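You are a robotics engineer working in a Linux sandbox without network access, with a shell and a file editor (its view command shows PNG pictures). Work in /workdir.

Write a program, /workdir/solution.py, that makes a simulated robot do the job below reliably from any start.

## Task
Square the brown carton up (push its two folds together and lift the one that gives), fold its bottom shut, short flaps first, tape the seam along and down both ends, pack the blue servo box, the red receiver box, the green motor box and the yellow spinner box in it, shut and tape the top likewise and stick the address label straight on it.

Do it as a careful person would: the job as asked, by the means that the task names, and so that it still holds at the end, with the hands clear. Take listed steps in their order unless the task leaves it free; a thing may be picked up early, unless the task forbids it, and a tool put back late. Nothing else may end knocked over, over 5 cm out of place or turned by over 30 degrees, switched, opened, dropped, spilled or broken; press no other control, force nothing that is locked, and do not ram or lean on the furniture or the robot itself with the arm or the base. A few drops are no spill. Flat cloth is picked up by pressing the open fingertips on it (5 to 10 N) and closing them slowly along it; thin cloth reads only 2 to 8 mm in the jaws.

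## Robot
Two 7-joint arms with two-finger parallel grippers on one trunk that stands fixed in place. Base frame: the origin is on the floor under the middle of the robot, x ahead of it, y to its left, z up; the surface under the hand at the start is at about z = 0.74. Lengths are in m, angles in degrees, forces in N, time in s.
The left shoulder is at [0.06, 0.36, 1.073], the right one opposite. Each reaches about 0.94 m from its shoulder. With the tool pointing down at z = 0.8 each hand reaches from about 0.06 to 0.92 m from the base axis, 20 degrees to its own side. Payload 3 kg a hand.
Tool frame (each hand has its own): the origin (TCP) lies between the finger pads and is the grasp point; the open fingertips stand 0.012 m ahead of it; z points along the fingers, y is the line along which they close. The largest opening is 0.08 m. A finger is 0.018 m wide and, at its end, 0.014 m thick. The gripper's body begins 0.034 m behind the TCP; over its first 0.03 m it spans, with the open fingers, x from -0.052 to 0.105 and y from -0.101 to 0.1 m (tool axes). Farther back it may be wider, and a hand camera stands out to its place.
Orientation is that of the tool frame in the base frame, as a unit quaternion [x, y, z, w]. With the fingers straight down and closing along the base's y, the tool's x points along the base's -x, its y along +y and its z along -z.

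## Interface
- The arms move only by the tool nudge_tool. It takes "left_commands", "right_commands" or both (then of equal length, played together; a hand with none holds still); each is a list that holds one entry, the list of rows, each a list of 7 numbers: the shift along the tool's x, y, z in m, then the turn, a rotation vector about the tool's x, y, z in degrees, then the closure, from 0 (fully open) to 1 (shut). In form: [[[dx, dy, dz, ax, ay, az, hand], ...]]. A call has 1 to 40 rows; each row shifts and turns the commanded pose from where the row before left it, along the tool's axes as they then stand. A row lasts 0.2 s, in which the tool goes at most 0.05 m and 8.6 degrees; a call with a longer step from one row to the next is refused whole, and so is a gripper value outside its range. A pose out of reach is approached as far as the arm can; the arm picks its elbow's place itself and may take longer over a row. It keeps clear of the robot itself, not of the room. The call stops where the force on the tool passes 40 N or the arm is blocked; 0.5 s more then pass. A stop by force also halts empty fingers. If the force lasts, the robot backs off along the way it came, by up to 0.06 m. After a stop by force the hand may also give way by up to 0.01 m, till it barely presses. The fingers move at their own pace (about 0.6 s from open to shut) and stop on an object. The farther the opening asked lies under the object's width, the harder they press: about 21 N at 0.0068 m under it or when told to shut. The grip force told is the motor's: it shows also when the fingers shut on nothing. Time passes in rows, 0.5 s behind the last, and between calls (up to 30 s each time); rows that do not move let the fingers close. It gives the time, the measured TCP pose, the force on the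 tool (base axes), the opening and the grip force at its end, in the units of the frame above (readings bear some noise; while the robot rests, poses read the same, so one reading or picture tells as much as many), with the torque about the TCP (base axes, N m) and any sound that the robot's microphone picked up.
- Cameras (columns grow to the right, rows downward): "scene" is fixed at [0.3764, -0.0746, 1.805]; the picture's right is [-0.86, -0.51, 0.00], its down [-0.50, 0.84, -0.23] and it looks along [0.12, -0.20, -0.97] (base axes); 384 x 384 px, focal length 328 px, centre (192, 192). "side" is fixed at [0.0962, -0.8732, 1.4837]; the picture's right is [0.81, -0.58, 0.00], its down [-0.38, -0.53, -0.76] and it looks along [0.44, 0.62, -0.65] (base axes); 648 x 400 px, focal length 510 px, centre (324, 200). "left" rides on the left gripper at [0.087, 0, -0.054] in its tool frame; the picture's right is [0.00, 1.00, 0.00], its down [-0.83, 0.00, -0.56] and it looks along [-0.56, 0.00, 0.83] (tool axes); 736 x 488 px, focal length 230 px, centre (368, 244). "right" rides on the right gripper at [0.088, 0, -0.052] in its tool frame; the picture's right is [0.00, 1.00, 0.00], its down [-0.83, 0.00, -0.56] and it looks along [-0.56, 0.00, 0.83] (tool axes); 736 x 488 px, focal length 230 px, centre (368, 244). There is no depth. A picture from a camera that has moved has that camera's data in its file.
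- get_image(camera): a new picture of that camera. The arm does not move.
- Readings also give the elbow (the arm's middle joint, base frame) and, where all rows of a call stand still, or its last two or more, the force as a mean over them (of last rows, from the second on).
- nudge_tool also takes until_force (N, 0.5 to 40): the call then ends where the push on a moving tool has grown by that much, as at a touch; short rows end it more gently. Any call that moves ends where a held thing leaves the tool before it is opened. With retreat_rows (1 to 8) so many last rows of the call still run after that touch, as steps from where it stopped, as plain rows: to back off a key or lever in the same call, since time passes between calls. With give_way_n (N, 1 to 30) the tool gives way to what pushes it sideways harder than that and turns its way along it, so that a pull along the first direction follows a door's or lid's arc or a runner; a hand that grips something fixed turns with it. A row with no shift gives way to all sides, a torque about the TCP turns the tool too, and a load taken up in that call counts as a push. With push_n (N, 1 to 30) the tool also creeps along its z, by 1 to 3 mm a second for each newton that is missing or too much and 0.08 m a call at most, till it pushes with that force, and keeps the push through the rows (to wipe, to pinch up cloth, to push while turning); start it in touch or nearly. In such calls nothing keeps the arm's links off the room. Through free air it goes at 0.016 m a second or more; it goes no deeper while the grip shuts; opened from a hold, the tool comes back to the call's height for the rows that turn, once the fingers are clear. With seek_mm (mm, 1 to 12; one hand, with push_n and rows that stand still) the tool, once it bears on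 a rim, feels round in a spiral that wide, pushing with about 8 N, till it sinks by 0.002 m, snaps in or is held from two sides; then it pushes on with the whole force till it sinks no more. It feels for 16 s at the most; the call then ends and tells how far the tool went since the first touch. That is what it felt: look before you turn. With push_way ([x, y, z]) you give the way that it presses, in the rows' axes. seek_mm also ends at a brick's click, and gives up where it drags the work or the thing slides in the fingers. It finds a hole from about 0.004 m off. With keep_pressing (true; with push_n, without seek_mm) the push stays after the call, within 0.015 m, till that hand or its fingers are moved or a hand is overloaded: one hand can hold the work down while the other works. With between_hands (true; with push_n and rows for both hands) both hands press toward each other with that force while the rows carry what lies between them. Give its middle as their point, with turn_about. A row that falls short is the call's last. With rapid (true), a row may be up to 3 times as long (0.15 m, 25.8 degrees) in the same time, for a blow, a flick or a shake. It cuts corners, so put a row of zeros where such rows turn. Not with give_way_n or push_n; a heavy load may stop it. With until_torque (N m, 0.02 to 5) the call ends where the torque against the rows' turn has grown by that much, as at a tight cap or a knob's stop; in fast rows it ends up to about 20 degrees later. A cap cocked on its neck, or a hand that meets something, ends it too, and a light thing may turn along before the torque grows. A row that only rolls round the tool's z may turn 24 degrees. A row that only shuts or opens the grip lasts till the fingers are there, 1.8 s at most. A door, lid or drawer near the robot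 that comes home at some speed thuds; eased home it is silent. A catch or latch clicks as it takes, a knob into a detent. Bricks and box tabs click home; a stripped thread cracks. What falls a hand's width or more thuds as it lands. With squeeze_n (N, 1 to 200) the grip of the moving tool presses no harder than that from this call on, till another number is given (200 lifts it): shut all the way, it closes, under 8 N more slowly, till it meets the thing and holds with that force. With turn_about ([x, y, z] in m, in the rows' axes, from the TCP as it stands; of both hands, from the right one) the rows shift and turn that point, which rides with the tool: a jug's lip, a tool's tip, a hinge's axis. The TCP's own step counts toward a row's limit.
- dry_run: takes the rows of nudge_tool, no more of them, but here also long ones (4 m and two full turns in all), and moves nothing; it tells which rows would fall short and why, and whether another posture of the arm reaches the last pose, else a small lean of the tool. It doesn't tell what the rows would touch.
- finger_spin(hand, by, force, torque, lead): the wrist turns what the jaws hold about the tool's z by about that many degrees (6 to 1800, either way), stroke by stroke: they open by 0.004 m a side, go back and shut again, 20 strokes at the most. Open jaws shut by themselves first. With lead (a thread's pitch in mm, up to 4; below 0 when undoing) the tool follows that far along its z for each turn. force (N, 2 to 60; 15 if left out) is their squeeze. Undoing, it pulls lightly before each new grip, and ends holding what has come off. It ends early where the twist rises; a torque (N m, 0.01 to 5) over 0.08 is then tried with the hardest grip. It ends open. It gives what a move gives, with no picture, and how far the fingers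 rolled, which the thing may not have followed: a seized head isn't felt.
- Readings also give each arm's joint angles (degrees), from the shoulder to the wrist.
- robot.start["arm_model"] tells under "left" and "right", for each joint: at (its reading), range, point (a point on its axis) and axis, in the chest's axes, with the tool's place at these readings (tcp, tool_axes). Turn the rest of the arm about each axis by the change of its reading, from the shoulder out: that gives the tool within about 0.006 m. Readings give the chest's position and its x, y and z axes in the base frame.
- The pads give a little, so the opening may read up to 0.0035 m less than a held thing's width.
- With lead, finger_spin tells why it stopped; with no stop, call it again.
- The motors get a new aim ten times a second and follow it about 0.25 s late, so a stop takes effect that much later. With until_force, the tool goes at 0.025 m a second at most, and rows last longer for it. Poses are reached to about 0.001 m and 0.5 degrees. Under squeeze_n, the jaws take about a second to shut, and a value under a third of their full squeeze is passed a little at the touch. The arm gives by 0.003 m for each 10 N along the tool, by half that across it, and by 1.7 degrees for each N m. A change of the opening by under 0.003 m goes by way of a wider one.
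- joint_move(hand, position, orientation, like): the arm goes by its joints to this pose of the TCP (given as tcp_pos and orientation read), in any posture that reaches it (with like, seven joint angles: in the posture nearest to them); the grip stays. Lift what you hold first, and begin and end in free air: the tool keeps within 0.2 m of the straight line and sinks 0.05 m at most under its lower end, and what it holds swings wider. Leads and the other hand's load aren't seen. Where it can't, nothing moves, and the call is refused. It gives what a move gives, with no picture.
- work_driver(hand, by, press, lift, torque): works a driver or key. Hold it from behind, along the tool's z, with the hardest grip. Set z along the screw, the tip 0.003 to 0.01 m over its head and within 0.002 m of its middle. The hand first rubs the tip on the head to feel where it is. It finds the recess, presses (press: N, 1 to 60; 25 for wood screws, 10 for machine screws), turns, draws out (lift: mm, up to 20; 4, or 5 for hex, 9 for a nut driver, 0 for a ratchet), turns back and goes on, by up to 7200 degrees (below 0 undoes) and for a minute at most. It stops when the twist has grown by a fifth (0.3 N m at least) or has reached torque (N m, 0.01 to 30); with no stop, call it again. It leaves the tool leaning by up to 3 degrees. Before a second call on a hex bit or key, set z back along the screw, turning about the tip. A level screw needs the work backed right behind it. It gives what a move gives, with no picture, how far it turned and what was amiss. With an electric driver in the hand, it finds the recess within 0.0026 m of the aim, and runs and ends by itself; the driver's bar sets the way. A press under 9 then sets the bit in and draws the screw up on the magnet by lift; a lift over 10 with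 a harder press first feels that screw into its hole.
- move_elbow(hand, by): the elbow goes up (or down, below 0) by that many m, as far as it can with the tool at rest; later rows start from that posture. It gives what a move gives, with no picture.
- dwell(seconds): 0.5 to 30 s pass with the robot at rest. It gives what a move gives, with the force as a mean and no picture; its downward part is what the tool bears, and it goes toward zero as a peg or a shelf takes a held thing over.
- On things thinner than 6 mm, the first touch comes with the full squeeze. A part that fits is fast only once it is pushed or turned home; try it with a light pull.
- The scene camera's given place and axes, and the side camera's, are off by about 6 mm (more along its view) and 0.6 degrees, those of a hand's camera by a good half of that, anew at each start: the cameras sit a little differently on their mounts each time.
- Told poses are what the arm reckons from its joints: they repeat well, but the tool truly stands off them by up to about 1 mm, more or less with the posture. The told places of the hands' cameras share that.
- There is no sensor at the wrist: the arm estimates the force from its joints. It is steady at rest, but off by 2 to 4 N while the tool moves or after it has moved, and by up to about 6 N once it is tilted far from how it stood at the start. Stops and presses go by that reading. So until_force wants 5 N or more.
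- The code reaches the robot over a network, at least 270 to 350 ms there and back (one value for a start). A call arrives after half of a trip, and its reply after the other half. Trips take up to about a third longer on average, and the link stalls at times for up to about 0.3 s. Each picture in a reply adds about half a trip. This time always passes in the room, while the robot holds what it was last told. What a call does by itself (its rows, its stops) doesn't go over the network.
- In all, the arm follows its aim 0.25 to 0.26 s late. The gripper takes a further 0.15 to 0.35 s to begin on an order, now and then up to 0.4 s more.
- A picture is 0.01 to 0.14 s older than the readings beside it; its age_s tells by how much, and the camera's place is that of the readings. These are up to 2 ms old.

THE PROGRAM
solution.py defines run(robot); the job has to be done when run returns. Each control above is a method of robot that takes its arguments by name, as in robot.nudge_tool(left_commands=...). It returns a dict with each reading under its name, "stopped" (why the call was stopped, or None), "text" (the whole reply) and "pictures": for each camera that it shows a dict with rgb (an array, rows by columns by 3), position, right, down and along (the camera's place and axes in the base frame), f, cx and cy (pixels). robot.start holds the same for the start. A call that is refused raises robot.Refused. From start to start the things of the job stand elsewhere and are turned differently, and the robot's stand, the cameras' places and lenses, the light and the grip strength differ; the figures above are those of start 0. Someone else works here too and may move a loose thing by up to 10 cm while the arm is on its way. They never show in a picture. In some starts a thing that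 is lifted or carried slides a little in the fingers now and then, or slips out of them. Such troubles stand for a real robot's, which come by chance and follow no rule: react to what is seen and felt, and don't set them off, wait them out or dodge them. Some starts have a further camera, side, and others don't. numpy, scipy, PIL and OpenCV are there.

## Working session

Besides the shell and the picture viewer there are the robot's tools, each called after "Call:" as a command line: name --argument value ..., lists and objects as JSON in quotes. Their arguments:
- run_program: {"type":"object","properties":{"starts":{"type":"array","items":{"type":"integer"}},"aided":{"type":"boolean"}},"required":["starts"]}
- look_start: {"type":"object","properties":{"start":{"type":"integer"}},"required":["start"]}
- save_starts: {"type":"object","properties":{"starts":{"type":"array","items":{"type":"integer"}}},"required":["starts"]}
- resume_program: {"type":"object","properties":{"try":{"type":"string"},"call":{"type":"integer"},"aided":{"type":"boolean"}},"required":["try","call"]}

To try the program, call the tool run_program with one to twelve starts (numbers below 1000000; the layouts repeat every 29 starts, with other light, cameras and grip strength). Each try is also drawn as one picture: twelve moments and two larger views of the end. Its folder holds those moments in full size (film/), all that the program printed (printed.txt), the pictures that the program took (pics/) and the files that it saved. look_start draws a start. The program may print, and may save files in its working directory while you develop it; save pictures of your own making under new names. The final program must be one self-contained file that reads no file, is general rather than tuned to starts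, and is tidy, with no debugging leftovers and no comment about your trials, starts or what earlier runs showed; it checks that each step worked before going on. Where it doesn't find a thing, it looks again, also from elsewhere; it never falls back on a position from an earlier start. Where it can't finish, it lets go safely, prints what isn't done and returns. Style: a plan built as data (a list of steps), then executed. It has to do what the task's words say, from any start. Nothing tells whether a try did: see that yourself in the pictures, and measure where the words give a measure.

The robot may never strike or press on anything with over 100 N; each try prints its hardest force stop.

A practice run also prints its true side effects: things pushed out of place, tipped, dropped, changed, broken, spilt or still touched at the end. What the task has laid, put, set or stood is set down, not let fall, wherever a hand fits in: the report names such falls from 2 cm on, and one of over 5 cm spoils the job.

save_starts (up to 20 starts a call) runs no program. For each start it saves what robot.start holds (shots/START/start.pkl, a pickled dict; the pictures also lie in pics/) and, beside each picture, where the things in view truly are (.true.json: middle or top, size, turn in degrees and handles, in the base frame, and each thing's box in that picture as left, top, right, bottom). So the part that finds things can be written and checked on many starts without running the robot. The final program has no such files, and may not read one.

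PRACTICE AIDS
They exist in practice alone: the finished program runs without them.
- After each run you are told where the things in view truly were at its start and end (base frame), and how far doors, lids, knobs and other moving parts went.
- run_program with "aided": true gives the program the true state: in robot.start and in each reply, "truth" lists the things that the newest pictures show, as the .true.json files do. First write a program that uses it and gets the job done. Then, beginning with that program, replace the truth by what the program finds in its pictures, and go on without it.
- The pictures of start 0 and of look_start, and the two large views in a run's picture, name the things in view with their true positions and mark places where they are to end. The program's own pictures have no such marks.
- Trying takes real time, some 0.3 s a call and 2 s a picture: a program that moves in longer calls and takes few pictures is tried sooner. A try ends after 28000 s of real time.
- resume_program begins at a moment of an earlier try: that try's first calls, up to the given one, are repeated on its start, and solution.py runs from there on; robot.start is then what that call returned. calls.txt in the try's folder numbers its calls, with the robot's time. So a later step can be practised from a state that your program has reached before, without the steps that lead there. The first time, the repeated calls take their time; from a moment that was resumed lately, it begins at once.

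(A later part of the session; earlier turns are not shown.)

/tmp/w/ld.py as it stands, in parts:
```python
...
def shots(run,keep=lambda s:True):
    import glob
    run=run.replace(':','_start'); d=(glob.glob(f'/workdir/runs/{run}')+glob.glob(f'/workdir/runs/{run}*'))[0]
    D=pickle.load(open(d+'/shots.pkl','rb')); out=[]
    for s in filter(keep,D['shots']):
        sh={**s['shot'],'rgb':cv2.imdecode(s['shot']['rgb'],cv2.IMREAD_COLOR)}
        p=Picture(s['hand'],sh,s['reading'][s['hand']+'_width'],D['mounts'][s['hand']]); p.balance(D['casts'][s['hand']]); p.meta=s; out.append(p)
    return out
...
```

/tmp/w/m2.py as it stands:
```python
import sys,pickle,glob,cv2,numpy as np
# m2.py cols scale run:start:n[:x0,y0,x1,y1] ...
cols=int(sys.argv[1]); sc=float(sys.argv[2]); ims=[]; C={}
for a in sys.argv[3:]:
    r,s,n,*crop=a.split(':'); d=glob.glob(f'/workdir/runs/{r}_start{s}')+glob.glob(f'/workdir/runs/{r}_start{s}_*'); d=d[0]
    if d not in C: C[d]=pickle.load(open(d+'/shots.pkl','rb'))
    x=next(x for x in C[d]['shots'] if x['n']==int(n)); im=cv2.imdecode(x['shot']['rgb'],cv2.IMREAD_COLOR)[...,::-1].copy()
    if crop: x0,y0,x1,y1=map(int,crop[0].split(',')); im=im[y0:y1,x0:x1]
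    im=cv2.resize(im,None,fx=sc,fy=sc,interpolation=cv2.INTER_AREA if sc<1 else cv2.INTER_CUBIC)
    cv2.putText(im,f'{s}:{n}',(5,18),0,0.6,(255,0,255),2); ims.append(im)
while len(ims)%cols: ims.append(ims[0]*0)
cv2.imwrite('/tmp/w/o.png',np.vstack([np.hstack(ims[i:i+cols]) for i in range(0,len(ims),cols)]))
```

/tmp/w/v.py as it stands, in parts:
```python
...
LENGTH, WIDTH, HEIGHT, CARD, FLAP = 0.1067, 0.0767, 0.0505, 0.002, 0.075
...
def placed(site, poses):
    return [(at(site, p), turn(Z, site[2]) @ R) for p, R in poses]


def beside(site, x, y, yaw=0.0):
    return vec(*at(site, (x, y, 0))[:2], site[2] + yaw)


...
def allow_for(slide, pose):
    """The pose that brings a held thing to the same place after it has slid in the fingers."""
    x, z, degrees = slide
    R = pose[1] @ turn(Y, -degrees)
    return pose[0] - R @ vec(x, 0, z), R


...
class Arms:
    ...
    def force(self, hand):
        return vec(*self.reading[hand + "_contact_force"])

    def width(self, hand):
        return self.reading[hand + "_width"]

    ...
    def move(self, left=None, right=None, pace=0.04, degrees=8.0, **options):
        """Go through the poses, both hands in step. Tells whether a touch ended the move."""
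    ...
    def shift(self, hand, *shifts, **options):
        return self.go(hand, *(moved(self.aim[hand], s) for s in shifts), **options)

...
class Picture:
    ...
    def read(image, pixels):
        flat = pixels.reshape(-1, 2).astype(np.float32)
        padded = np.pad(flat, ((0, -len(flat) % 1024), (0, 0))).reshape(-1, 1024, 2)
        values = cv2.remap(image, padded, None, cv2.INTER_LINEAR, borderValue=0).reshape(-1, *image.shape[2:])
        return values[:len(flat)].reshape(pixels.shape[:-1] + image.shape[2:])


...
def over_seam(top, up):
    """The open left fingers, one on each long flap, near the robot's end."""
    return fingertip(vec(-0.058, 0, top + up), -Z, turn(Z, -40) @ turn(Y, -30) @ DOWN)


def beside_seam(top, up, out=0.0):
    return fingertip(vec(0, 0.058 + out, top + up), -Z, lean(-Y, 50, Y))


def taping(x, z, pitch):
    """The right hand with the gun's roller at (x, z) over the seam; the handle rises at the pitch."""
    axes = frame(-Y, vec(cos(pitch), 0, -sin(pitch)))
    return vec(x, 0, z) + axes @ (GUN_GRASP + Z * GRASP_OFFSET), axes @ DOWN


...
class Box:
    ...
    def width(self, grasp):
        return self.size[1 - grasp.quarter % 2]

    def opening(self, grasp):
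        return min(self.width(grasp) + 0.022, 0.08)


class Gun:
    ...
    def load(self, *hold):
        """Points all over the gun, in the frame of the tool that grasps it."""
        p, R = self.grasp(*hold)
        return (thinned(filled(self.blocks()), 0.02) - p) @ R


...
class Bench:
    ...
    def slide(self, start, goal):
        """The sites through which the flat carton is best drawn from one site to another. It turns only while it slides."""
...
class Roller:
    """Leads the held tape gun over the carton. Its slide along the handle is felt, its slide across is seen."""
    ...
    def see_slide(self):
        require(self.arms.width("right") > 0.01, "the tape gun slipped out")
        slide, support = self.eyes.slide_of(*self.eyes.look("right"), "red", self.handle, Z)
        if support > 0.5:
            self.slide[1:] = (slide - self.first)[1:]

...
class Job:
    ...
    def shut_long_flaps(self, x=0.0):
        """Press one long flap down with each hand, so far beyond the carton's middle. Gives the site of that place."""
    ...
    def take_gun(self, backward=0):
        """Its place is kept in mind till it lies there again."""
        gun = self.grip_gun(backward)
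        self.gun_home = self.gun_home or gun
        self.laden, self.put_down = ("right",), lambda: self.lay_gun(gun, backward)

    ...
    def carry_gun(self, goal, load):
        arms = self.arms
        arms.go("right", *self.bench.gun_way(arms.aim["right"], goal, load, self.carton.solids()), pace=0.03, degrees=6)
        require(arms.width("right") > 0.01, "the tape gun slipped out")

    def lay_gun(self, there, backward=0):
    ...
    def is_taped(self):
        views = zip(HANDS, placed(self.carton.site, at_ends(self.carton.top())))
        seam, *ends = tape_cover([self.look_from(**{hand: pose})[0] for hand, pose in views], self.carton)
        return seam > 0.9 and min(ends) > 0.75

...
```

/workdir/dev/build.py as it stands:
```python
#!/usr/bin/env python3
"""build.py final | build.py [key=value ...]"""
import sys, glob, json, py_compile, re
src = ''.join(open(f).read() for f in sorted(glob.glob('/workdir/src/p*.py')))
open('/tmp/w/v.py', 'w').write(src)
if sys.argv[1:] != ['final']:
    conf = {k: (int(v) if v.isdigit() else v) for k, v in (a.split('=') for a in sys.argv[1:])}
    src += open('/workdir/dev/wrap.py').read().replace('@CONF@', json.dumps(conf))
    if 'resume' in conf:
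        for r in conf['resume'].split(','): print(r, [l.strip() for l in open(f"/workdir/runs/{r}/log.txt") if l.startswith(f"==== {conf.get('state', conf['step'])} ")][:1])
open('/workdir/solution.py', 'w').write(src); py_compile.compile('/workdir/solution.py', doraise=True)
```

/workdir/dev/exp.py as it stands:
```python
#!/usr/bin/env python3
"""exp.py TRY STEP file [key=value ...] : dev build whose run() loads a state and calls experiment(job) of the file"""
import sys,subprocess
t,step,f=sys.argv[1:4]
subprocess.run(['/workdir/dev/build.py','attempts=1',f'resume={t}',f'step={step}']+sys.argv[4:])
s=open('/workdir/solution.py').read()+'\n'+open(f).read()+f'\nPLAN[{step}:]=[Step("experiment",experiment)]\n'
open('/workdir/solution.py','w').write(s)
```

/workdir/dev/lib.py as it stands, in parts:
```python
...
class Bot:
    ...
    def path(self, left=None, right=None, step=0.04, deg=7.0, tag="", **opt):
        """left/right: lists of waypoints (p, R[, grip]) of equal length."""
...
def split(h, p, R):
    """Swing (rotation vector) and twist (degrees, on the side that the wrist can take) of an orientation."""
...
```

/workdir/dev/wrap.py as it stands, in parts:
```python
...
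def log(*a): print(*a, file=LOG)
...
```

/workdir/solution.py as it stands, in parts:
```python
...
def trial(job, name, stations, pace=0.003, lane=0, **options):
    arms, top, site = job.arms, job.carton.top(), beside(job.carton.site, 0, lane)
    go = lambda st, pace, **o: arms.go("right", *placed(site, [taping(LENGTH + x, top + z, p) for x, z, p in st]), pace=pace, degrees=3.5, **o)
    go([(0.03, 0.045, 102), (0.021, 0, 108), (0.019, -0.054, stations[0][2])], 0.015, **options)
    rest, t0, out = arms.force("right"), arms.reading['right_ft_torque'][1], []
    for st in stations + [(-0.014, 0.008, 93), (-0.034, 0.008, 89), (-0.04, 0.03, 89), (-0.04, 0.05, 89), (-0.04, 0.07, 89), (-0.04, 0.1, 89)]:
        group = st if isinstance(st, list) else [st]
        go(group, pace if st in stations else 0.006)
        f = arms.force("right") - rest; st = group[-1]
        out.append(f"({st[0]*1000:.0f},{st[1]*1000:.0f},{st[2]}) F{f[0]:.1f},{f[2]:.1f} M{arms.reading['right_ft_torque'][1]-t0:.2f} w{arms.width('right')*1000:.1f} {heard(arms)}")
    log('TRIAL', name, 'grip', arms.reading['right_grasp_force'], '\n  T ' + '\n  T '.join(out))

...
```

View /tmp/w/o.png

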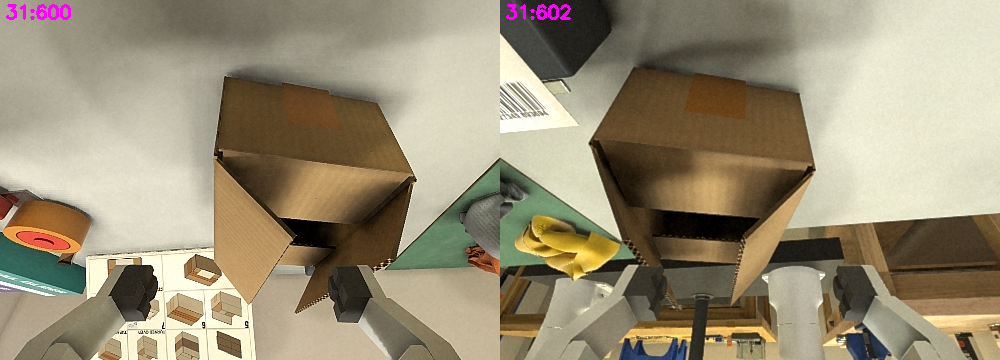

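```bash
cd /tmp/w; cat > x3.py <<'E'
def heard(arms):
    return ''.join(l for l in arms.reading['text'].split('\n') if 'heard' in l).replace('heard: ', '')

def prepare(job):
    arms, top, site = job.arms, job.carton.top(), job.carton.site
    job.shut_long_flaps(0.065)
    arms.shift("left", Z * 0.009)
    arms.opening["left"] = 0.024
    arms.move(left=placed(site, [over_seam(top, 0.007)]), pace=0.012)
    arms.move(left=placed(site, [over_seam(top, -0.005)]), pace=0.004)
    arms.shift("right", Z * 0.03)
    job.carton.angles[:] = 90
    job.take_gun()
    roller = Roller(arms, job.eyes, job.carton)
    job.carry_gun(placed(site, [taping(LENGTH + 0.03, top + 0.045, 102)])[0], job.gun_home.load())
    return roller

def trial(job, roller, name, stations, pace=0.003, lane=0, yaw=0, **options):
    arms, top, site = job.arms, job.carton.top(), beside(beside(job.carton.site, LENGTH, lane, yaw), -LENGTH, 0)
    go = lambda st, pace, **o: arms.go("right", *(allow_for(roller.slide, p) for p in placed(site, [taping(LENGTH + x, top + z, p) for x, z, p in st])), pace=pace, degrees=3.5, **o)
    roller.see_slide()
    go([(0.03, 0.045, 102), (0.021, 0, 108), (0.019, -0.054, stations[0][2])], 0.015, **options)
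    rest, t0, out = arms.force("right"), arms.reading['right_ft_torque'][1], []
    for st in stations + [(-0.014, 0.008, 93), (-0.034, 0.008, 89), (-0.04, 0.03, 89), (-0.04, 0.05, 89), (-0.04, 0.07, 89), (-0.04, 0.1, 89)]:
        group = st if isinstance(st, list) else [st]
        go(group, pace if st in stations else 0.006)
        f = arms.force("right") - rest; st = group[-1]
        if st[0] == -0.014 or st[0] == -0.034: roller.slide[0] += (8 - f[2]) / 2000
        out.append(f"({st[0]*1000:.0f},{st[1]*1000:.0f},{st[2]}) F{f[0]:.0f},{f[2]:.0f} M{arms.reading['right_ft_torque'][1]-t0:.1f} w{arms.width('right')*1000:.1f} {heard(arms)}")
    log('TRIAL', name, 'grip', arms.reading['right_grasp_force'], 'slide', np.round(roller.slide, 4), '\n  T ' + '; '.join(out))

CORNER = [(0.001, 0.004, 112), (0.001, 0.012, 112), (0.002, 0.019, 108), (-0.006, 0.019, 97), (-0.008, 0.011, 95)]
wall = lambda x, p: [(x, z, p) for z in (-0.038, -0.03, -0.021, -0.012, -0.003)]
def experiment(job):
    r = prepare(job)
    trial(job, r, 'control', wall(0.001, 112) + CORNER)
    trial(job, r, 'less', wall(0.006, 112) + CORNER)
    trial(job, r, 'skew', wall(0.001, 112) + CORNER, yaw=job.carton.skew)
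    trial(job, r, 'p100', wall(0.001, 100) + [(0.001, 0.004, 100), (0.001, 0.012, 100), (0.002, 0.019, 100), (-0.006, 0.019, 97), (-0.008, 0.011, 95)])
    job.arms.move(left=placed(job.carton.site, [beside_seam(job.carton.top(), 0.15, 0.15)]), pace=0.02)
    job.lay_gun(job.gun_home)
    job.is_taped()
E
python3 /workdir/dev/exp.py 074_start31 20 x3.py state=19; grep -n "def upright_shape" -A22 /workdir/src/p2*.py
```

```text
074_start31 ['==== 19 tape the top after call 505 cpu 63']
215:def upright_shape(middle, near, far, right, left, skew=0.0):
216-    """The standing carton with its four upper flaps at these angles, and its short walls askew."""
217-    shear = np.array([X, turn(Z, skew) @ Y, Z])
218-    pieces = [block((-LENGTH - CARD, -WIDTH - CARD, TABLE), (LENGTH + CARD, WIDTH + CARD, middle + HEIGHT)) @ shear]
219-    for inward, angle in ((X, near), (-X, far), (Y, right), (-Y, left)):
220-        half, rise_by, span, yaw = (LENGTH, SHORT_HINGE, WIDTH, skew) if inward[0] else (WIDTH, HEIGHT, LENGTH, 0)
221-        axes = np.array([Z * cos(angle) + inward * sin(angle), np.cross(Z, inward), Z * sin(angle) - inward * cos(angle)])
222-        flap = block((0, 0.003 - span, -0.0015), (FLAP, span - 0.003, 0.0015))
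223-        pieces.append(flap @ axes @ turn(Z, -yaw) + Z * (middle + rise_by) - inward * half @ shear)
224-    return pieces
225-
226-
227-def lying(points, roll, pitch, z):
228-    """Points of the gun's own frame in that of its site."""
229-    return points @ (turn(Y, pitch) @ turn(X, roll)).T + Z * z
230-
231-
232-def gun_shape(*lie):
233-    roll = np.vstack([ring(ROLL, z, 20) for z in (-0.023, 0.023)]) + GUN_ROLL
234-    return [lying(piece, *lie) for piece in (roll, block(*GUN_HANDLE))]
235-
236-
237-def feeder_shape():
```

Call:
resume_program --try "074_start31" --call 505 --aided false

```text
start 31: the program ran to its end; ended at 1418 s after 101 calls; force stops 0; side effects: none; picture: runs/084_start31/film.png
truly, at the start (base frame, m): brown carton middle [0.495, -0.365, 0.742], turned -102.0 degrees; blue servo box middle [0.445, -0.037, 0.754], turned 117.0 degrees; brown carton inside top [0.451, -0.356, 0.818], turned -102.0 degrees; red receiver box middle [0.423, -0.156, 0.752], turned 101.0 degrees; green motor box middle [0.53, -0.148, 0.76], turned -72.0 degrees; yellow spinner box middle [0.638, -0.076, 0.758], turned -167.0 degrees; address label middle [0.737, -0.165, 0.815], turned -93.0 degrees; brown carton back bottom flap middle [0.378, -0.494, 0.751], turned to 0.0 degrees (shut 90.0, open 0.0); brown carton front bottom flap middle [0.408, -0.348, 0.742], turned to 0.0 degrees (shut 90.0, open 0.0); brown carton back wall middle [0.465, -0.512, 0.751], turned to 178.0 degrees (shut 90.0, open 0.0); brown carton left bottom flap middle [0.417, -0.319, 0.748], turned to 0.0 degrees (shut 90.0, open 0.0); brown carton left wall middle [0.501, -0.336, 0.748], turned to 2.0 degrees (shut 90.0, open 0.0); grey sock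 middle [0.705, 0.076, 0.771], its own corners (two of the hem, then the upper outer ends) [[0.659, 0.096, 0.743], [0.695, 0.056, 0.754], [0.713, 0.084, 0.741], [0.73, 0.131, 0.742]], the middle of its top edge [0.713, 0.089, 0.83], 22% lying open; brown carton back top flap middle [0.552, -0.53, 0.751], turned to 0.0 degrees (shut 90.0, open 0.0); brown carton front top flap middle [0.582, -0.383, 0.742], turned to 0.0 degrees (shut 90.0, open 0.0); brown carton left top flap middle [0.584, -0.353, 0.748], turned to 0.0 degrees (shut 90.0, open 0.0)
truly, at the end (base frame, m): brown carton middle [0.549, -0.227, 0.792], turned -2.0 degrees; address label middle [0.737, -0.165, 0.815], turned -93.0 degrees; brown carton right top flap middle [0.612, -0.304, 0.839], turned to 90.0 degrees (shut 90.0, open 0.0); brown carton right wall middle [0.651, -0.307, 0.792], turned to 92.3 degrees (shut 90.0, open 0.0); brown carton back top flap middle [0.539, -0.342, 0.843], turned to 90.3 degrees (shut 90.0, open 0.0); brown carton front top flap middle [0.548, -0.265, 0.843], turned to 90.3 degrees (shut 90.0, open 0.0); brown carton back wall middle [0.538, -0.38, 0.792], turned to 87.7 degrees (shut 90.0, open 0.0); brown carton left top flap middle [0.475, -0.303, 0.839], turned to 90.0 degrees (shut 90.0, open 0.0); label feeder middle [0.763, -0.167, 0.777], turned -93.0 degrees; brown carton left wall middle [0.437, -0.3, 0.792], turned to 92.3 degrees (shut 90.0, open 0.0); carton leaflet middle [0.906, -0.56, 0.873], turned -88.0 degrees; red tape gun middle [0.59, -0.686, 0.769], turned 1.0 degrees; yellow polishing cloth middle [0.383, 0.101, 0.763], its own corners [[0.463, 0.125, 0.743], [0.442, 0.051, 0.75], [0.402, 0.046, 0.741], [0.357, 0.184, 0.742]], 22%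 lying open; grey sock middle [0.705, 0.076, 0.771], its own corners (two of the hem, then the upper outer ends) [[0.659, 0.096, 0.743], [0.695, 0.056, 0.754], [0.713, 0.084, 0.741], [0.73, 0.131, 0.742]], the middle of its top edge [0.713, 0.089, 0.83], 22% lying open; red terry cloth middle [0.627, 0.254, 0.76], its own corners [[0.617, 0.279, 0.743], [0.731, 0.278, 0.743], [0.74, 0.25, 0.743], [0.544, 0.32, 0.743]], 26% lying open
truly, parts that move: brown carton back bottom flap turns from 90 (shut) to 0 (open) degrees: 0 at the start, 0 to 90 on the way, 90 at the end; brown carton front bottom flap turns from 90 (shut) to 0 (open) degrees: 0 at the start, 0 to 0 on the way, 0 at the end; brown carton back wall turns from 90 (shut) to 0 (open) degrees: 178 at the start, 87.6 to 178 on the way, 87.7 at the end; brown carton left bottom flap turns from 90 (shut) to 0 (open) degrees: 0 at the start, 0 to 0 on the way, 0 at the end; brown carton left wall turns from 90 (shut) to 0 (open) degrees: 2 at the start, 2 to 92.4 on the way, 92.3 at the end; brown carton back top flap turns from 90 (shut) to 0 (open) degrees: 0 at the start, 0 to 90.3 on the way, 90.3 at the end; brown carton front top flap turns from 90 (shut) to 0 (open) degrees: 0 at the start, 0 to 90.3 on the way, 90.3 at the end; brown carton left top flap turns from 90 (shut) to 0 (open) degrees: 0 at the start, 0 to 90 on the way, 90 at the end
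The carton is packed, taped and labelled.
```

```bash
cd /workdir; cat > /tmp/w/tr.py <<'E'
import re,sys,glob
L=open(glob.glob(f'/workdir/runs/{sys.argv[1]}_*')[0]+'/log.txt').read().split('\n')
for l in L:
    if l.startswith(('TRIAL','  T ')) or 'TAPE' in l or 'TROUBLE' in l: print(l.replace('heard','').replace('The microphone','')[:900])
print(sum('heard' in l for l in L),'lines with sounds')
E
python3 /tmp/w/tr.py 084; cd /tmp/w;  python3 m2.py 2 1.0 084:31:604:118,40,618,400 084:31:606:118,40,618,400
```

```text
TRIAL control grip 21.4 slide [-3.0000e-03 -1.2000e-03  5.2722e+00] 
  T (1,-38,112) F6,-0 M-0.6 w22.9 rip; (1,-30,112) F4,1 M-0.6 w23.1 ; (1,-21,112) F4,-1 M-0.4 w23.1 ; (1,-12,112) F5,-0 M-0.4 w23.1 ; (1,-3,112) F5,-0 M-0.3 w23.1 ; (1,4,112) F5,0 M-0.4 w23.1 ; (1,12,112) F2,-0 M-0.0 w22.8 ; (2,19,108) F2,0 M0.0 w22.1 ; (-6,19,97) F2,0 M0.1 w22.1 ; (-8,11,95) F3,5 M0.3 w22.1 snap, rip; (-14,8,93) F4,13 M0.3 w22.1 rip; (-34,8,89) F3,9 M0.2 w22.1 rip; (-40,30,89) F1,-1 M0.1 w22.1 ; (-40,50,89) F2,0 M0.1 w22.1 ; (-40,70,89) F2,-0 M0.0 w22.1 ; (-40,100,89) F1,1 M0.1 w22.1 snap
TRIAL less grip 21.1 slide [-2.3000e-03 -5.0000e-04  5.7113e+00] 
  T (6,-38,112) F5,-2 M-0.6 w22.3 rip; (6,-30,112) F4,-2 M-0.5 w22.3 ; (6,-21,112) F4,-2 M-0.6 w22.3 ; (6,-12,112) F4,-2 M-0.6 w22.3 ; (6,-3,112) F4,-1 M-0.5 w22.3 ; (1,4,112) F6,2 M-0.5 w22.6 rip; (1,12,112) F1,-1 M0.0 w22.1 ; (2,19,108) F1,-1 M-0.0 w22.1 ; (-6,19,97) F2,-1 M0.1 w22.1 ; (-8,11,95) F1,-2 M0.2 w22.1 ; (-14,8,93) F2,6 M0.4 w22.1 ; (-34,8,89) F1,9 M0.2 w22.1 rip, rip; (-40,30,89) F2,0 M0.2 w22.1 ; (-40,50,89) F2,-1 M0.2 w22.1 ; (-40,70,89) F1,-1 M0.1 w22.1 ; (-40,100,89) F1,-0 M0.1 w22.1 snap
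TRIAL skew grip 21.6 slide [-4.4000e-03  1.0000e-04  5.6861e+00] 
  T (1,-38,112) F4,1 M-0.5 w22.9 rip; (1,-30,112) F2,2 M-0.5 w22.9 ; (1,-21,112) F4,1 M-0.5 w22.9 ; (1,-12,112) F4,1 M-0.5 w22.9 ; (1,-3,112) F4,1 M-0.4 w22.9 ; (1,4,112) F4,2 M-0.4 w22.9 ; (1,12,112) F-0,1 M0.1 w22.1 ; (2,19,108) F-0,1 M0.1 w22.1 ; (-6,19,97) F0,0 M0.1 w22.1 ; (-8,11,95) F0,4 M0.2 w22.1 snap, rip; (-14,8,93) F0,14 M0.4 w22.1 ; (-34,8,89) F1,6 M0.2 w22.1 rip, rip; (-40,30,89) F1,1 M0.2 w22.1 ; (-40,50,89) F0,1 M0.2 w22.1 ; (-40,70,89) F0,1 M0.2 w22.1 ; (-40,100,89) F-1,1 M0.2 w22.1 snap
TRIAL p100 grip 20.5 slide [-4.9000e-03 -2.0000e-04  5.4554e+00] 
  T (1,-38,100) F3,0 M-0.8 w22.6 ; (1,-30,100) F3,-0 M-0.6 w22.6 ; (1,-21,100) F5,0 M-0.6 w22.6 ; (1,-12,100) F4,0 M-0.7 w22.6 ; (1,-3,100) F3,-2 M-0.6 w22.6 ; (1,4,100) F2,1 M-0.3 w22.6 ; (1,12,100) F0,-0 M-0.0 w22.1 ; (2,19,100) F-1,-0 M-0.1 w22.1 ; (-6,19,97) F-1,0 M0.0 w22.1 ; (-8,11,95) F0,1 M0.1 w22.1 ; (-14,8,93) F-0,8 M0.2 w22.1 rip; (-34,8,89) F1,9 M0.1 w22.1 rip, rip; (-40,30,89) F1,1 M0.1 w22.1 ; (-40,50,89) F-0,-0 M0.2 w22.1 ; (-40,70,89) F0,1 M0.1 w22.1 ; (-40,100,89) F0,0 M0.0 w22.1 snap
   TAPE [0.24 0.   1.  ]
16 lines with sounds
```

View /tmp/w/o.png

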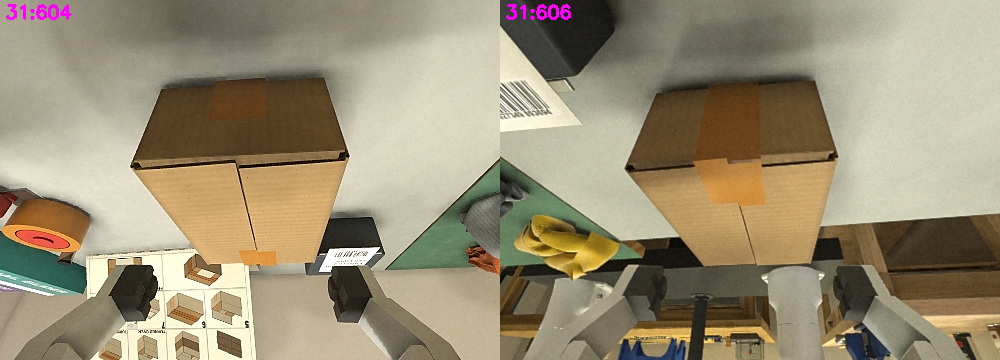

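```bash
cd /tmp/w; cat > gs.py <<'E'
import pickle,glob,numpy as np,collections,os
G=collections.defaultdict(list); seen=set()
for d in sorted(glob.glob('/workdir/runs/*'),reverse=True):
    st=d.split('start')[1]
    if len(G[st])>3 or not os.path.exists(d+'/shots.pkl') or os.path.getsize(d+'/shots.pkl')>3e8: continue
    try: S=pickle.load(open(d+'/shots.pkl','rb'))['shots']
    except Exception: continue
    for s in S:
        r=s.get('reading') or {}
        for h in ('left','right'):
            if r.get(h+'_width',1)<0.07 and r.get(h+'_width',0)>0.015 and r.get(h+'_grasp_force',0)>8: G[st].append(r[h+'_grasp_force'])
    del S
print({k:round(float(np.median(v)),0) for k,v in G.items() if v})
E
timeout 500 python3 gs.py; python3 - <<'E'
import pickle,glob,re
out={}
for f in sorted(glob.glob('/workdir/shots/*/start.pkl'))[:1]:
    s=pickle.load(open(f,'rb')); print([k for k in s.keys()]); print(s['text'][:300])
E
```

```text
{'31': 21.0, '56': 23.0, '55': 22.0, '30': 28.0, '40': 33.0, '25': 41.0, '27': 30.0, '22': 32.0, '3': 40.0, '17': 29.0, '12': 37.0, '8': 26.0, '4': 40.0, '19': 30.0, '14': 37.0, '10': 34.0}
['stopped', 'text', 'clock', 'left_tcp_pos', 'left_orientation', 'left_contact_force', 'left_ft_torque', 'left_width', 'left_grasp_force', 'left_joint angles', 'left_elbow', 'right_tcp_pos', 'right_orientation', 'right_contact_force', 'right_ft_torque', 'right_width', 'right_grasp_force', 'right_joint angles', 'right_elbow', 'chest position', 'chest axes', 'pictures', 'arm_model']
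clock: 0.0
left_tcp_pos: [0.5821, 0.0394, 1.0331]
left_orientation: [-0.001, 1.0, 0.0, 0.0]
left_contact_force: [0.0, 0.0, 0.0]
left_ft_torque: [0.0, 0.0, 0.0]
left_width: 0.08
left_grasp_force: 0.1
left_joint angles: [26.8, 13.1, 5.1, 107.2, -1.3, 59.8, 32.5]
left_elbow: [0.192, 0.285, 1.3621]
righ
```

```bash
cd /tmp/w; python3 - <<'E'
s=open('x3.py').read()
s=s[:s.index('CORNER = ')].replace("(0.019, -0.054, stations[0][2])","(0.019, -0.05, 112)").replace("+ [(-0.014, 0.008, 93), (-0.034, 0.008, 89), (-0.04, 0.03, 89), (-0.04, 0.05, 89), (-0.04, 0.07, 89), (-0.04, 0.1, 89)]","+ [(-0.014, 0.008, 93), (-0.034, 0.008, 89), (-0.04, 0.1, 89)]")
s+='''
CORNER = [[(0.004, 0.012, 112), (0.003, 0.019, 108), (-0.006, 0.019, 97), (-0.008, 0.011, 95)]]
def taps(zs, out=0.009, deep=0.002):
    return [[(out, z - 0.001, 112), (deep, z, 112), (deep, z, 112)] for z in zs]
def experiment(job):
    r = prepare(job)
    trial(job, r, 'taps', taps((-0.044, -0.031, -0.018, -0.005)) + CORNER)
    trial(job, r, 'taps weak', taps((-0.044, -0.031, -0.018, -0.005)) + CORNER, lane=0.051, squeeze_n=18)
    trial(job, r, 'taps weaker', taps((-0.044, -0.031, -0.018, -0.005)) + CORNER, lane=-0.051, squeeze_n=16)
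    job.arms.go("right", job.arms.aim["right"], squeeze_n=200)
    job.arms.move(left=placed(job.carton.site, [beside_seam(job.carton.top(), 0.15, 0.15)]), pace=0.02)
    job.lay_gun(job.gun_home)
    job.is_taped()
'''
open('x3.py','w').write(s)
E
python3 /workdir/dev/exp.py 074_start31 20 x3.py state=19
```

```text
074_start31 ['==== 19 tape the top after call 505 cpu 63']
```

Call:
resume_program --try "074_start31" --call 505 --aided false

```text
start 31: the program ran to its end; ended at 1377 s after 60 calls; force stops 0; side effects: none; picture: runs/085_start31/film.png
truly, at the start (base frame, m): brown carton middle [0.495, -0.365, 0.742], turned -102.0 degrees; blue servo box middle [0.445, -0.037, 0.754], turned 117.0 degrees; brown carton inside top [0.451, -0.356, 0.818], turned -102.0 degrees; red receiver box middle [0.423, -0.156, 0.752], turned 101.0 degrees; green motor box middle [0.53, -0.148, 0.76], turned -72.0 degrees; yellow spinner box middle [0.638, -0.076, 0.758], turned -167.0 degrees; address label middle [0.737, -0.165, 0.815], turned -93.0 degrees; brown carton back bottom flap middle [0.378, -0.494, 0.751], turned to 0.0 degrees (shut 90.0, open 0.0); brown carton front bottom flap middle [0.408, -0.348, 0.742], turned to 0.0 degrees (shut 90.0, open 0.0); brown carton back wall middle [0.465, -0.512, 0.751], turned to 178.0 degrees (shut 90.0, open 0.0); brown carton left bottom flap middle [0.417, -0.319, 0.748], turned to 0.0 degrees (shut 90.0, open 0.0); brown carton left wall middle [0.501, -0.336, 0.748], turned to 2.0 degrees (shut 90.0, open 0.0); grey sock middle [0.705, 0.076, 0.771], its own corners (two of the hem, then the upper outer ends) [[0.659, 0.096, 0.743], [0.695, 0.056, 0.754], [0.713, 0.084, 0.741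], [0.73, 0.131, 0.742]], the middle of its top edge [0.713, 0.089, 0.83], 22% lying open; brown carton back top flap middle [0.552, -0.53, 0.751], turned to 0.0 degrees (shut 90.0, open 0.0); brown carton front top flap middle [0.582, -0.383, 0.742], turned to 0.0 degrees (shut 90.0, open 0.0); brown carton left top flap middle [0.584, -0.353, 0.748], turned to 0.0 degrees (shut 90.0, open 0.0)
truly, at the end (base frame, m): brown carton middle [0.549, -0.226, 0.792], turned -2.0 degrees; brown carton inside top [0.546, -0.303, 0.748], turned -2.0 degrees; address label middle [0.737, -0.165, 0.815], turned -93.0 degrees; brown carton right top flap middle [0.612, -0.303, 0.839], turned to 90.0 degrees (shut 90.0, open 0.0); brown carton right wall middle [0.65, -0.306, 0.792], turned to 92.3 degrees (shut 90.0, open 0.0); brown carton back top flap middle [0.539, -0.341, 0.843], turned to 90.3 degrees (shut 90.0, open 0.0); brown carton front top flap middle [0.548, -0.264, 0.843], turned to 90.3 degrees (shut 90.0, open 0.0); brown carton back wall middle [0.537, -0.379, 0.792], turned to 87.7 degrees (shut 90.0, open 0.0); brown carton left top flap middle [0.474, -0.302, 0.839], turned to 90.0 degrees (shut 90.0, open 0.0); label feeder middle [0.763, -0.167, 0.777], turned -93.0 degrees; brown carton left wall middle [0.436, -0.299, 0.792], turned to 92.3 degrees (shut 90.0, open 0.0); carton leaflet middle [0.906, -0.56, 0.873], turned -88.0 degrees; red tape gun middle [0.588, -0.688, 0.769], turned 1.0 degrees; yellow polishing cloth middle [0.383, 0.101, 0.763], its own corners [[0.463, 0.125, 0.743], [0.442, 0.051, 0.75], [0.402, 0.046, 0.741], [0.357, 0.184, 0.742]], 22% lying open; grey sock middle [0.705, 0.076, 0.771], its own corners (two of the hem,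 then the upper outer ends) [[0.659, 0.096, 0.743], [0.695, 0.056, 0.754], [0.713, 0.084, 0.741], [0.73, 0.131, 0.742]], the middle of its top edge [0.713, 0.089, 0.83], 22% lying open; red terry cloth middle [0.627, 0.254, 0.76], its own corners [[0.617, 0.279, 0.743], [0.731, 0.278, 0.743], [0.74, 0.25, 0.743], [0.544, 0.32, 0.743]], 26% lying open
truly, parts that move: brown carton back bottom flap turns from 90 (shut) to 0 (open) degrees: 0 at the start, 0 to 90 on the way, 90 at the end; brown carton front bottom flap turns from 90 (shut) to 0 (open) degrees: 0 at the start, 0 to 0 on the way, 0 at the end; brown carton back wall turns from 90 (shut) to 0 (open) degrees: 178 at the start, 87.6 to 178 on the way, 87.7 at the end; brown carton left bottom flap turns from 90 (shut) to 0 (open) degrees: 0 at the start, 0 to 0 on the way, 0 at the end; brown carton left wall turns from 90 (shut) to 0 (open) degrees: 2 at the start, 2 to 92.4 on the way, 92.3 at the end; brown carton back top flap turns from 90 (shut) to 0 (open) degrees: 0 at the start, 0 to 90.3 on the way, 90.3 at the end; brown carton front top flap turns from 90 (shut) to 0 (open) degrees: 0 at the start, 0 to 90.3 on the way, 90.3 at the end; brown carton left top flap turns from 90 (shut) to 0 (open) degrees: 0 at the start, 0 to 90 on the way, 90 at the end
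The carton is packed, taped and labelled.
```

```bash
cd /tmp/w; python3 tr.py 085; n=$(grep -c . /workdir/runs/085_start31/calls.txt); last=$(tail -1 /workdir/runs/085_start31/calls.txt | cut -d' ' -f1); python3 m2.py 1 1.5 085:31:$last:168,60,568,340
```

```text
TRIAL taps grip 20.8 slide [-4.2000e-03 -1.7000e-03  8.1699e+00] 
  T (2,-44,112) F5,-2 M-0.6 w22.9 rip; (2,-31,112) F4,1 M-0.8 w22.8 rip; (2,-18,112) F5,-0 M-0.5 w22.9 ; (2,-5,112) F4,0 M-0.7 w22.9 rip; (-8,11,95) F2,11 M0.4 w22.1 rip; (-14,8,93) F2,17 M0.5 w22.1 rip; (-34,8,89) F1,8 M0.1 w22.1 rip; (-40,100,89) F0,-1 M0.1 w22.1 snap
TRIAL taps weak grip 21.4 slide [-8.5000e-03 -2.0000e-04  8.5497e+00] 
  T (2,-44,112) F3,0 M-0.7 w22.9 ; (2,-31,112) F3,-1 M-0.7 w23.1 ; (2,-18,112) F2,0 M-0.7 w23.1 ; (2,-5,112) F3,0 M-0.7 w23.1 ; (-8,11,95) F0,6 M0.2 w22.1 ; (-14,8,93) F0,14 M0.4 w22.1 ; (-34,8,89) F-0,10 M0.2 w22.1 ; (-40,100,89) F-1,-1 M0.1 w22.1 
TRIAL taps weaker grip 21.1 slide [-1.1700e-02 -7.0000e-04  7.8956e+00] 
  T (2,-44,112) F4,0 M-0.4 w22.6 ; (2,-31,112) F4,-1 M-0.5 w22.6 ; (2,-18,112) F4,-1 M-0.6 w22.6 ; (2,-5,112) F4,-0 M-0.5 w22.6 ; (-8,11,95) F1,4 M0.4 w22.1 ; (-14,8,93) F1,12 M0.4 w22.1 ; (-34,8,89) F2,11 M0.3 w22.1 ; (-40,100,89) F-0,-0 M0.2 w22.1 
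   TAPE [0.24 0.   1.  ]
7 lines with sounds
```

View /tmp/w/o.png

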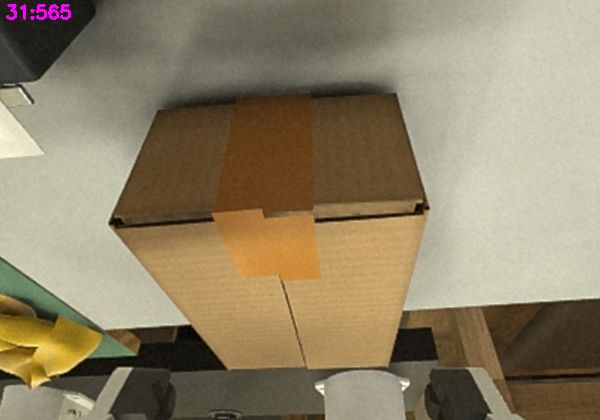

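```bash
cd /tmp/w; f(){ awk -F'[][]' -v a=$2 -v b=$3 '/^\[/{p=($2>=a && $2<=b)} p' /workdir/runs/$1/log.txt | sed 's/ q[-0-9,]* / /g; s/ q[-0-9,]*$//; s/nudge //; s/get_i /img /' | grep -E "tape:|TAPE|SEE|FIT|shut_l" | grep -v "^\[[0-9]*\] img" | sed -E 's/ (Rw|Fw|[BLRF][tb])=[-0-9]+//g; s/ (gun|blu|gre|red|yel)\[[^]]*\]//g; s/ w[0-9.]+//g; s/ t[0-9]+ / /' | cut -c1-${4:-120}; }; f 074_start56 140 207; echo; f 074_start56 275 297 | tail -12
```

```text
[142] shut_long_flaps:1683 |L 602,-222,1057 F0,-1,1 |R 612,-374,1057 F-0,1,1
   FIT card 540,-299 2.8 q0.62 d -2,2 -0.8
[145] shut_long_flaps:1685 |L 605,-259,934 F-2,3,7 |R 609,-337,933 F-2,-3,10 ## C[540,-226,866 y-176 t90] Bw=92 Lw=88 
[146] tape:1869 |L 605,-259,939 F-0,2,4 ## 
[147] tape:1871 |L 480,-301,940 F3,0,3 ## C[517,-234,866 y-171 t90] Bw=88 Lw=92 
[148] tape:1872 |L 479,-301,933 F2,0,10 ## 
[149] tape:1873 |R 609,-334,960 F0,1,1 ## 
   FIT gun 702,-675 -4.4 q0.70 d -0,-1 0.0
   FIT gun 702,-675 -4.6 q0.57 d 0,-1 -0.2
[162] tape:1878 |R 769,-295,1026 F-1,1,-0 ## 
[164] tape:1878 |R 752,-297,1042 F3,2,-2 ## C[517,-235,866 y-171 t90] 
[166] tape:1878 |R 752,-297,1077 F3,2,-2 ## 
[168] tape:1878 |R 691,-301,1113 F0,0,1 ## 
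[170] tape:1878 |R 678,-301,1114 F2,3,9 <heard: rip> ## 
[172] tape:1878 |R 646,-304,1117 F0,1,10 <heard: rip> ## 
[174] tape:1878 |R 599,-307,1119 F2,0,7 <heard: rip> ## 
[175] tape:1879 |L 474,-221,997 F1,-0,-0 ## C[517,-234,866 y-171 t90] 
[176] tape:1881 |L 538,-234,942 F0,0,0
[177] tape:1882 |L 538,-234,933 F-1,1,11 ## C[517,-235,866 y-171 t90] 
[179] tape:1883 |R 551,-309,1119 F1,1,8 <heard: rip, rip> ## 
[181] tape:1883 |R 498,-312,1120 F1,2,8 <heard: rip> ## 
[183] tape:1883 |R 375,-319,1110 F2,2,9 <heard: rip> ## 
[185] tape:1883 |R 303,-324,1070 F-15,-3,19 ## C[521,-232,866 y-171 t90] 
[186] tape:1883 |R 263,-326,1010 F-8,-1,-0 ## C[525,-232,866 y-170 t90] 
[188] tape:1883 |R 263,-326,998 F-4,-1,2 ## 
[190] tape:1883 |R 264,-326,970 F-6,-2,2 ## 
[192] tape:1883 |R 293,-324,1041 F0,1,-1 <heard: snap> ## 
[194] tape:1883 |R 304,-324,1150 F-0,1,-3 ## 
[195] tape:1884 |L 529,-84,1082 F-1,1,-0 ## C[524,-230,866 y-170 t90] 
   SEE 539,-304 y9.7 a85,85,86,88 sk-0 q0.58 err -0.6,1.4 y-0.3 true 90,90,90,90
   TAPE [0.76 0.   0.  ]

[276] tape:1883 |R 306,-350,1067 F-1,1,0 <heard: rip> ## 
[277] tape:1883 |R 262,-358,1010 F-8,0,0 ## C[525,-230,866 y-170 t90] 
[279] tape:1883 |R 262,-358,998 F-2,0,1 ## C[526,-230,866 y-170 t90] 
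[281] tape:1883 |R 263,-358,971 F-3,-0,2 ## 
[283] tape:1883 |R 292,-352,1043 F1,0,0 ## 
[285] tape:1883 |R 304,-351,1152 F-0,0,-1 <heard: snap> ## 
[286] tape:1884 |L 503,-90,1083 F-0,-1,-1 ## C[524,-228,866 y-170 t90] 
   SEE 540,-302 y9.6 a84,85,86,90 sk-0 q0.57 err -0.5,1.6 y-0.4 true 90,90,90,90
   TAPE [1.  0.5 1. ]
```

```bash
cd /tmp/w; cat > g <<'E'
#!/bin/bash
# g TRY FROM TO [width] : compact log
awk -F'[][]' -v a=$2 -v b=$3 '/^\[/{p=($2>=a && $2<=b)} p' /workdir/runs/$1/log.txt | sed -E "$([ -z "$Q" ] && echo 's/ q[-0-9,]+( |$)/ /g;') s/nudge //; s/get_i /img /; s/ (Bw|Lw|Rw|Fw|[BLRF][tb])=[-0-9]+//g; s/ t[0-9]+ \|/ |/; s/ ## *$//; s/\(the readings are.*measured one//" | grep -vE "^\[[0-9]*\] img [a-z_:0-9]* *$" | cut -c1-${4:-170}
E
chmod +x g; ./g 074_start31 364 370; grep STOCK /workdir/runs/074_start31/log.txt | sed -n '4,7p' | grep -oE "green[^y]*"; ./g 074_start31 398 403; ./g 074_start31 431 440; echo; ./g 074_start56 443 449
```

```text
[365] pick:1474 |L 350,350,1100 F0,1,-2 w80.0 |R 766,-643,852 F-0,0,0 w69.8 
   FIT green 750,-645 89.2 q0.84 d -0,-0 0.2
[367] home_in:1465 |R 756,-643,808 F-0,0,-1 w69.8 
   FIT green 750,-646 88.8 q0.68 d 1,-0 -0.4
[369] home_in:1465 |R 751,-645,779 F-1,0,-0 w69.8 
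[370] pick:1477 |R 751,-645,779 F-1,-0,2 w52.0 ## gre[750,-645,760 y-90 t0] 
   TROUBLE Trouble("the green box isn't gripped")
   peak 3 
==== 99 find the things again after call 370 cpu 54
green 750,-645,89 h40 z740 
green 750,-646,90 h40 z740 
green 750,-644,269 h40 z740 
green* 543,-340,-0 h40 z771 
[398] pick:1474 |L 350,350,1100 F0,-0,-1 w80.0 |R 766,-649,854 F1,0,0 w70.1 
   FIT green 750,-645 89.6 q0.81 d 1,0 -0.5
[400] home_in:1465 |R 756,-646,809 F0,0,0 w70.1 
   FIT green 751,-645 90.7 q0.75 d 1,0 1.1
[402] home_in:1465 |R 751,-644,779 F0,0,-0 w70.1 
[403] pick:1477 |R 750,-645,779 F0,0,-1 w51.7 ## gre[750,-644,760 y-91 t0] 
   TROUBLE Trouble("the green box isn't gripped")
   peak 2 
==== 99 find the things again after call 403 cpu 57
[431] pick:1474 |L 350,350,1100 F-1,1,-1 w80.0 |R 734,-644,853 F-0,0,2 w69.8 
   FIT green 750,-644 270.1 q0.76 d 0,1 1.4
[433] home_in:1465 |R 744,-643,808 F0,-1,0 w69.8 
   FIT green 750,-643 270.2 q0.58 d -1,1 0.1
[435] home_in:1465 |R 750,-643,779 F-0,-1,2 w69.8 
[436] pick:1477 |R 749,-643,779 F-1,-0,0 w47.9 ## gre[750,-643,760 y-90 t0] 
[437] pick:1481 |R 741,-643,823 F-1,0,0 w47.9 ## gre[741,-643,804 y-90 t0] 
[438] bring:1487 |R 735,-645,823 F-1,-1,-1 w47.9 ## gre[735,-645,804 y-90 t0] 
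[439] set_down:1493 |R 735,-645,803 F-0,0,-0 w47.9 ## gre[735,-645,784 y-90 t0] 
[440] set_down:1494 |R 735,-645,779 F-0,3,4 w47.9 ## gre[736,-645,760 y-90 t0] 

[444] pick:1474 |L 351,350,1100 F1,1,0 w80.0 |R 625,-129,959 F0,1,-0 w79.7 
[445] pick:1474 |L 351,350,1100 F0,2,1 w80.0 |R 730,14,829 F-0,-2,0 w79.7 
   FIT red 764,8 -0.2 q0.88 d -2,1 -1.3
[447] home_in:1465 |R 750,10,789 F1,0,-1 w79.7 
   FIT red 764,8 0.3 q0.69 d -0,0 0.4
[449] home_in:1465 |R 753,10,782 F-1,0,0 w79.7 STOP stopped in row 1 (right hand): the force on the tool changed by as much as was asked; the commanded pose now lies on t
   TROUBLE Trouble('the hand met something at the red box')
   peak 2 
==== 99 find the things again after call 449 cpu 50
```

```bash
cd /tmp/w; grep -E "^====|TROUBLE" /workdir/runs/074_start55/log.txt | grep -B1 -A1 TROUBLE | cut -c1-260;  grep -E "^====|TROUBLE" /workdir/runs/074_start30/log.txt | grep -B1 -A1 TROUBLE | cut -c1-130; Q=1 ./g 074_start56 540 548 230
```

```text
==== 3 square the carton up after call 37 cpu 22
   TROUBLE Trouble('stopped in row 16 (left hand): the force on the tool passed its limit at 40 N (the readings are from after the stop); the commanded pose is n
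==== 99 find the things again after call 44 cpu 22
--
==== 3 square the carton up after call 71 cpu 25
   TROUBLE Trouble('stopped in row 8 (right hand): the force on the tool passed its limit at 43 N (the readings are from after the stop); the commanded pose is n
==== 99 find the things again after call 78 cpu 25
--
==== 19 tape the top after call 360 cpu 39
   TROUBLE OutOfReach('left hand out of reach, approached as far as the arm can: row 2 (row 2: joint 5, 6 at its end (1 is at the shoulder); short by 0.002 m and
==== 99 find the things again after call 371 cpu 40
==== 3 square the carton up after call 45 cpu 44
   TROUBLE Trouble('stopped in row 21 (right hand): the force on the tool passed its limit at 50 N (the readings are from after th
==== 99 find the things again after call 55 cpu 44
--
==== 3 square the carton up after call 85 cpu 64
   TROUBLE Trouble('stopped in row 21 (right hand): the force on the tool passed its limit at 51 N (the readings are from after th
==== 99 find the things again after call 94 cpu 64
--
==== 3 square the carton up after call 124 cpu 86
   TROUBLE Trouble('stopped in row 20 (right hand): the force on the tool passed its limit at 41 N (the readings are from after th
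==== 99 find the things again after call 133 cpu 86
--
==== 8 tape the bottom after call 219 cpu 110
   TROUBLE Trouble('the carton seems to have moved')
==== 99 find the things again after call 222 cpu 112
--
==== 11 spread the top's long flaps after call 332 cpu 139
   TROUBLE Trouble('the carton seems to have moved')
==== 99 find the things again after call 335 cpu 139
--
==== 16 pack the yellow spinner box after call 440 cpu 159
   TROUBLE Trouble("the yellow box isn't where it was")
==== 99 find the things again after call 442 cpu 159
[540] bend_short_flaps:1749 |L 512,-233,949 F-0,2,1 w0.0 q31,35,23,99,27,24,-66 |R 450,-620,1099 F0,1,-0 w79.7 q-32,-15,-2,131,-0,64,-33
   FIT card 513,-318 -0.8 q0.52 d 1,-1 0.4
[542] bend_short_flaps:1751 |L 513,-233,867 F0,-0,1 w0.0 q30,44,25,98,27,17,-71
[543] bend_short_flaps:1752 |L 514,-233,860 F-4,2,15 w0.0 q30,45,25,98,27,16,-71 ## C[518,-240,792 y-1 t90] gre[513,-346,788 y179 t1] red[513,-354,756 y-8 t1] 
[544] bend_short_flaps:1757 |R 327,-317,914 F-0,1,2 w0.0 q-40,-54,59,174,63,62,-126
[545] bend_short_flaps:1758 |R 415,-316,904 F-4,-1,2 w0.0 q-63,-41,74,159,63,55,-129 <right hand out of reach, approached as far as the arm can: row 20 (row 20: the arm would meet the other arm; short by 0.005 m and 0.0 degrees)>
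   TROUBLE OutOfReach('right hand out of reach, approached as far as the arm can: row 20 (row 20: the arm would meet the other arm; short by 0.005 m and 0.0 degr
   peak 15 
==== 99 find the things again after call 545 cpu 57
[546] let_go:1967 |L 514,-233,859 F-2,3,13 w0.0 q30,45,25,98,27,16,-71 |R 415,-315,904 F-3,-1,2 w0.0 q-63,-41,74,159,63,55,-129
[547] draw_off:1958 |L 514,-233,862 F0,2,1 w12.1 q30,45,25,98,27,16,-71 ## C[518,-239,792 y-1 t90] gre[513,-346,788 y179 t0] red[514,-353,756 y-7 t0] 
[548] draw_off:1960 |L 514,-217,887 F0,0,-2 w12.1 q28,40,26,101,27,18,-71 ## blu[515,-276,758 y2 t0] C[518,-235,793 y2 t90] gre[518,-341,788 y-178 t0] red[519,-349,756 y-5 t0] yel[515,-282,790 y2 t0] 
```

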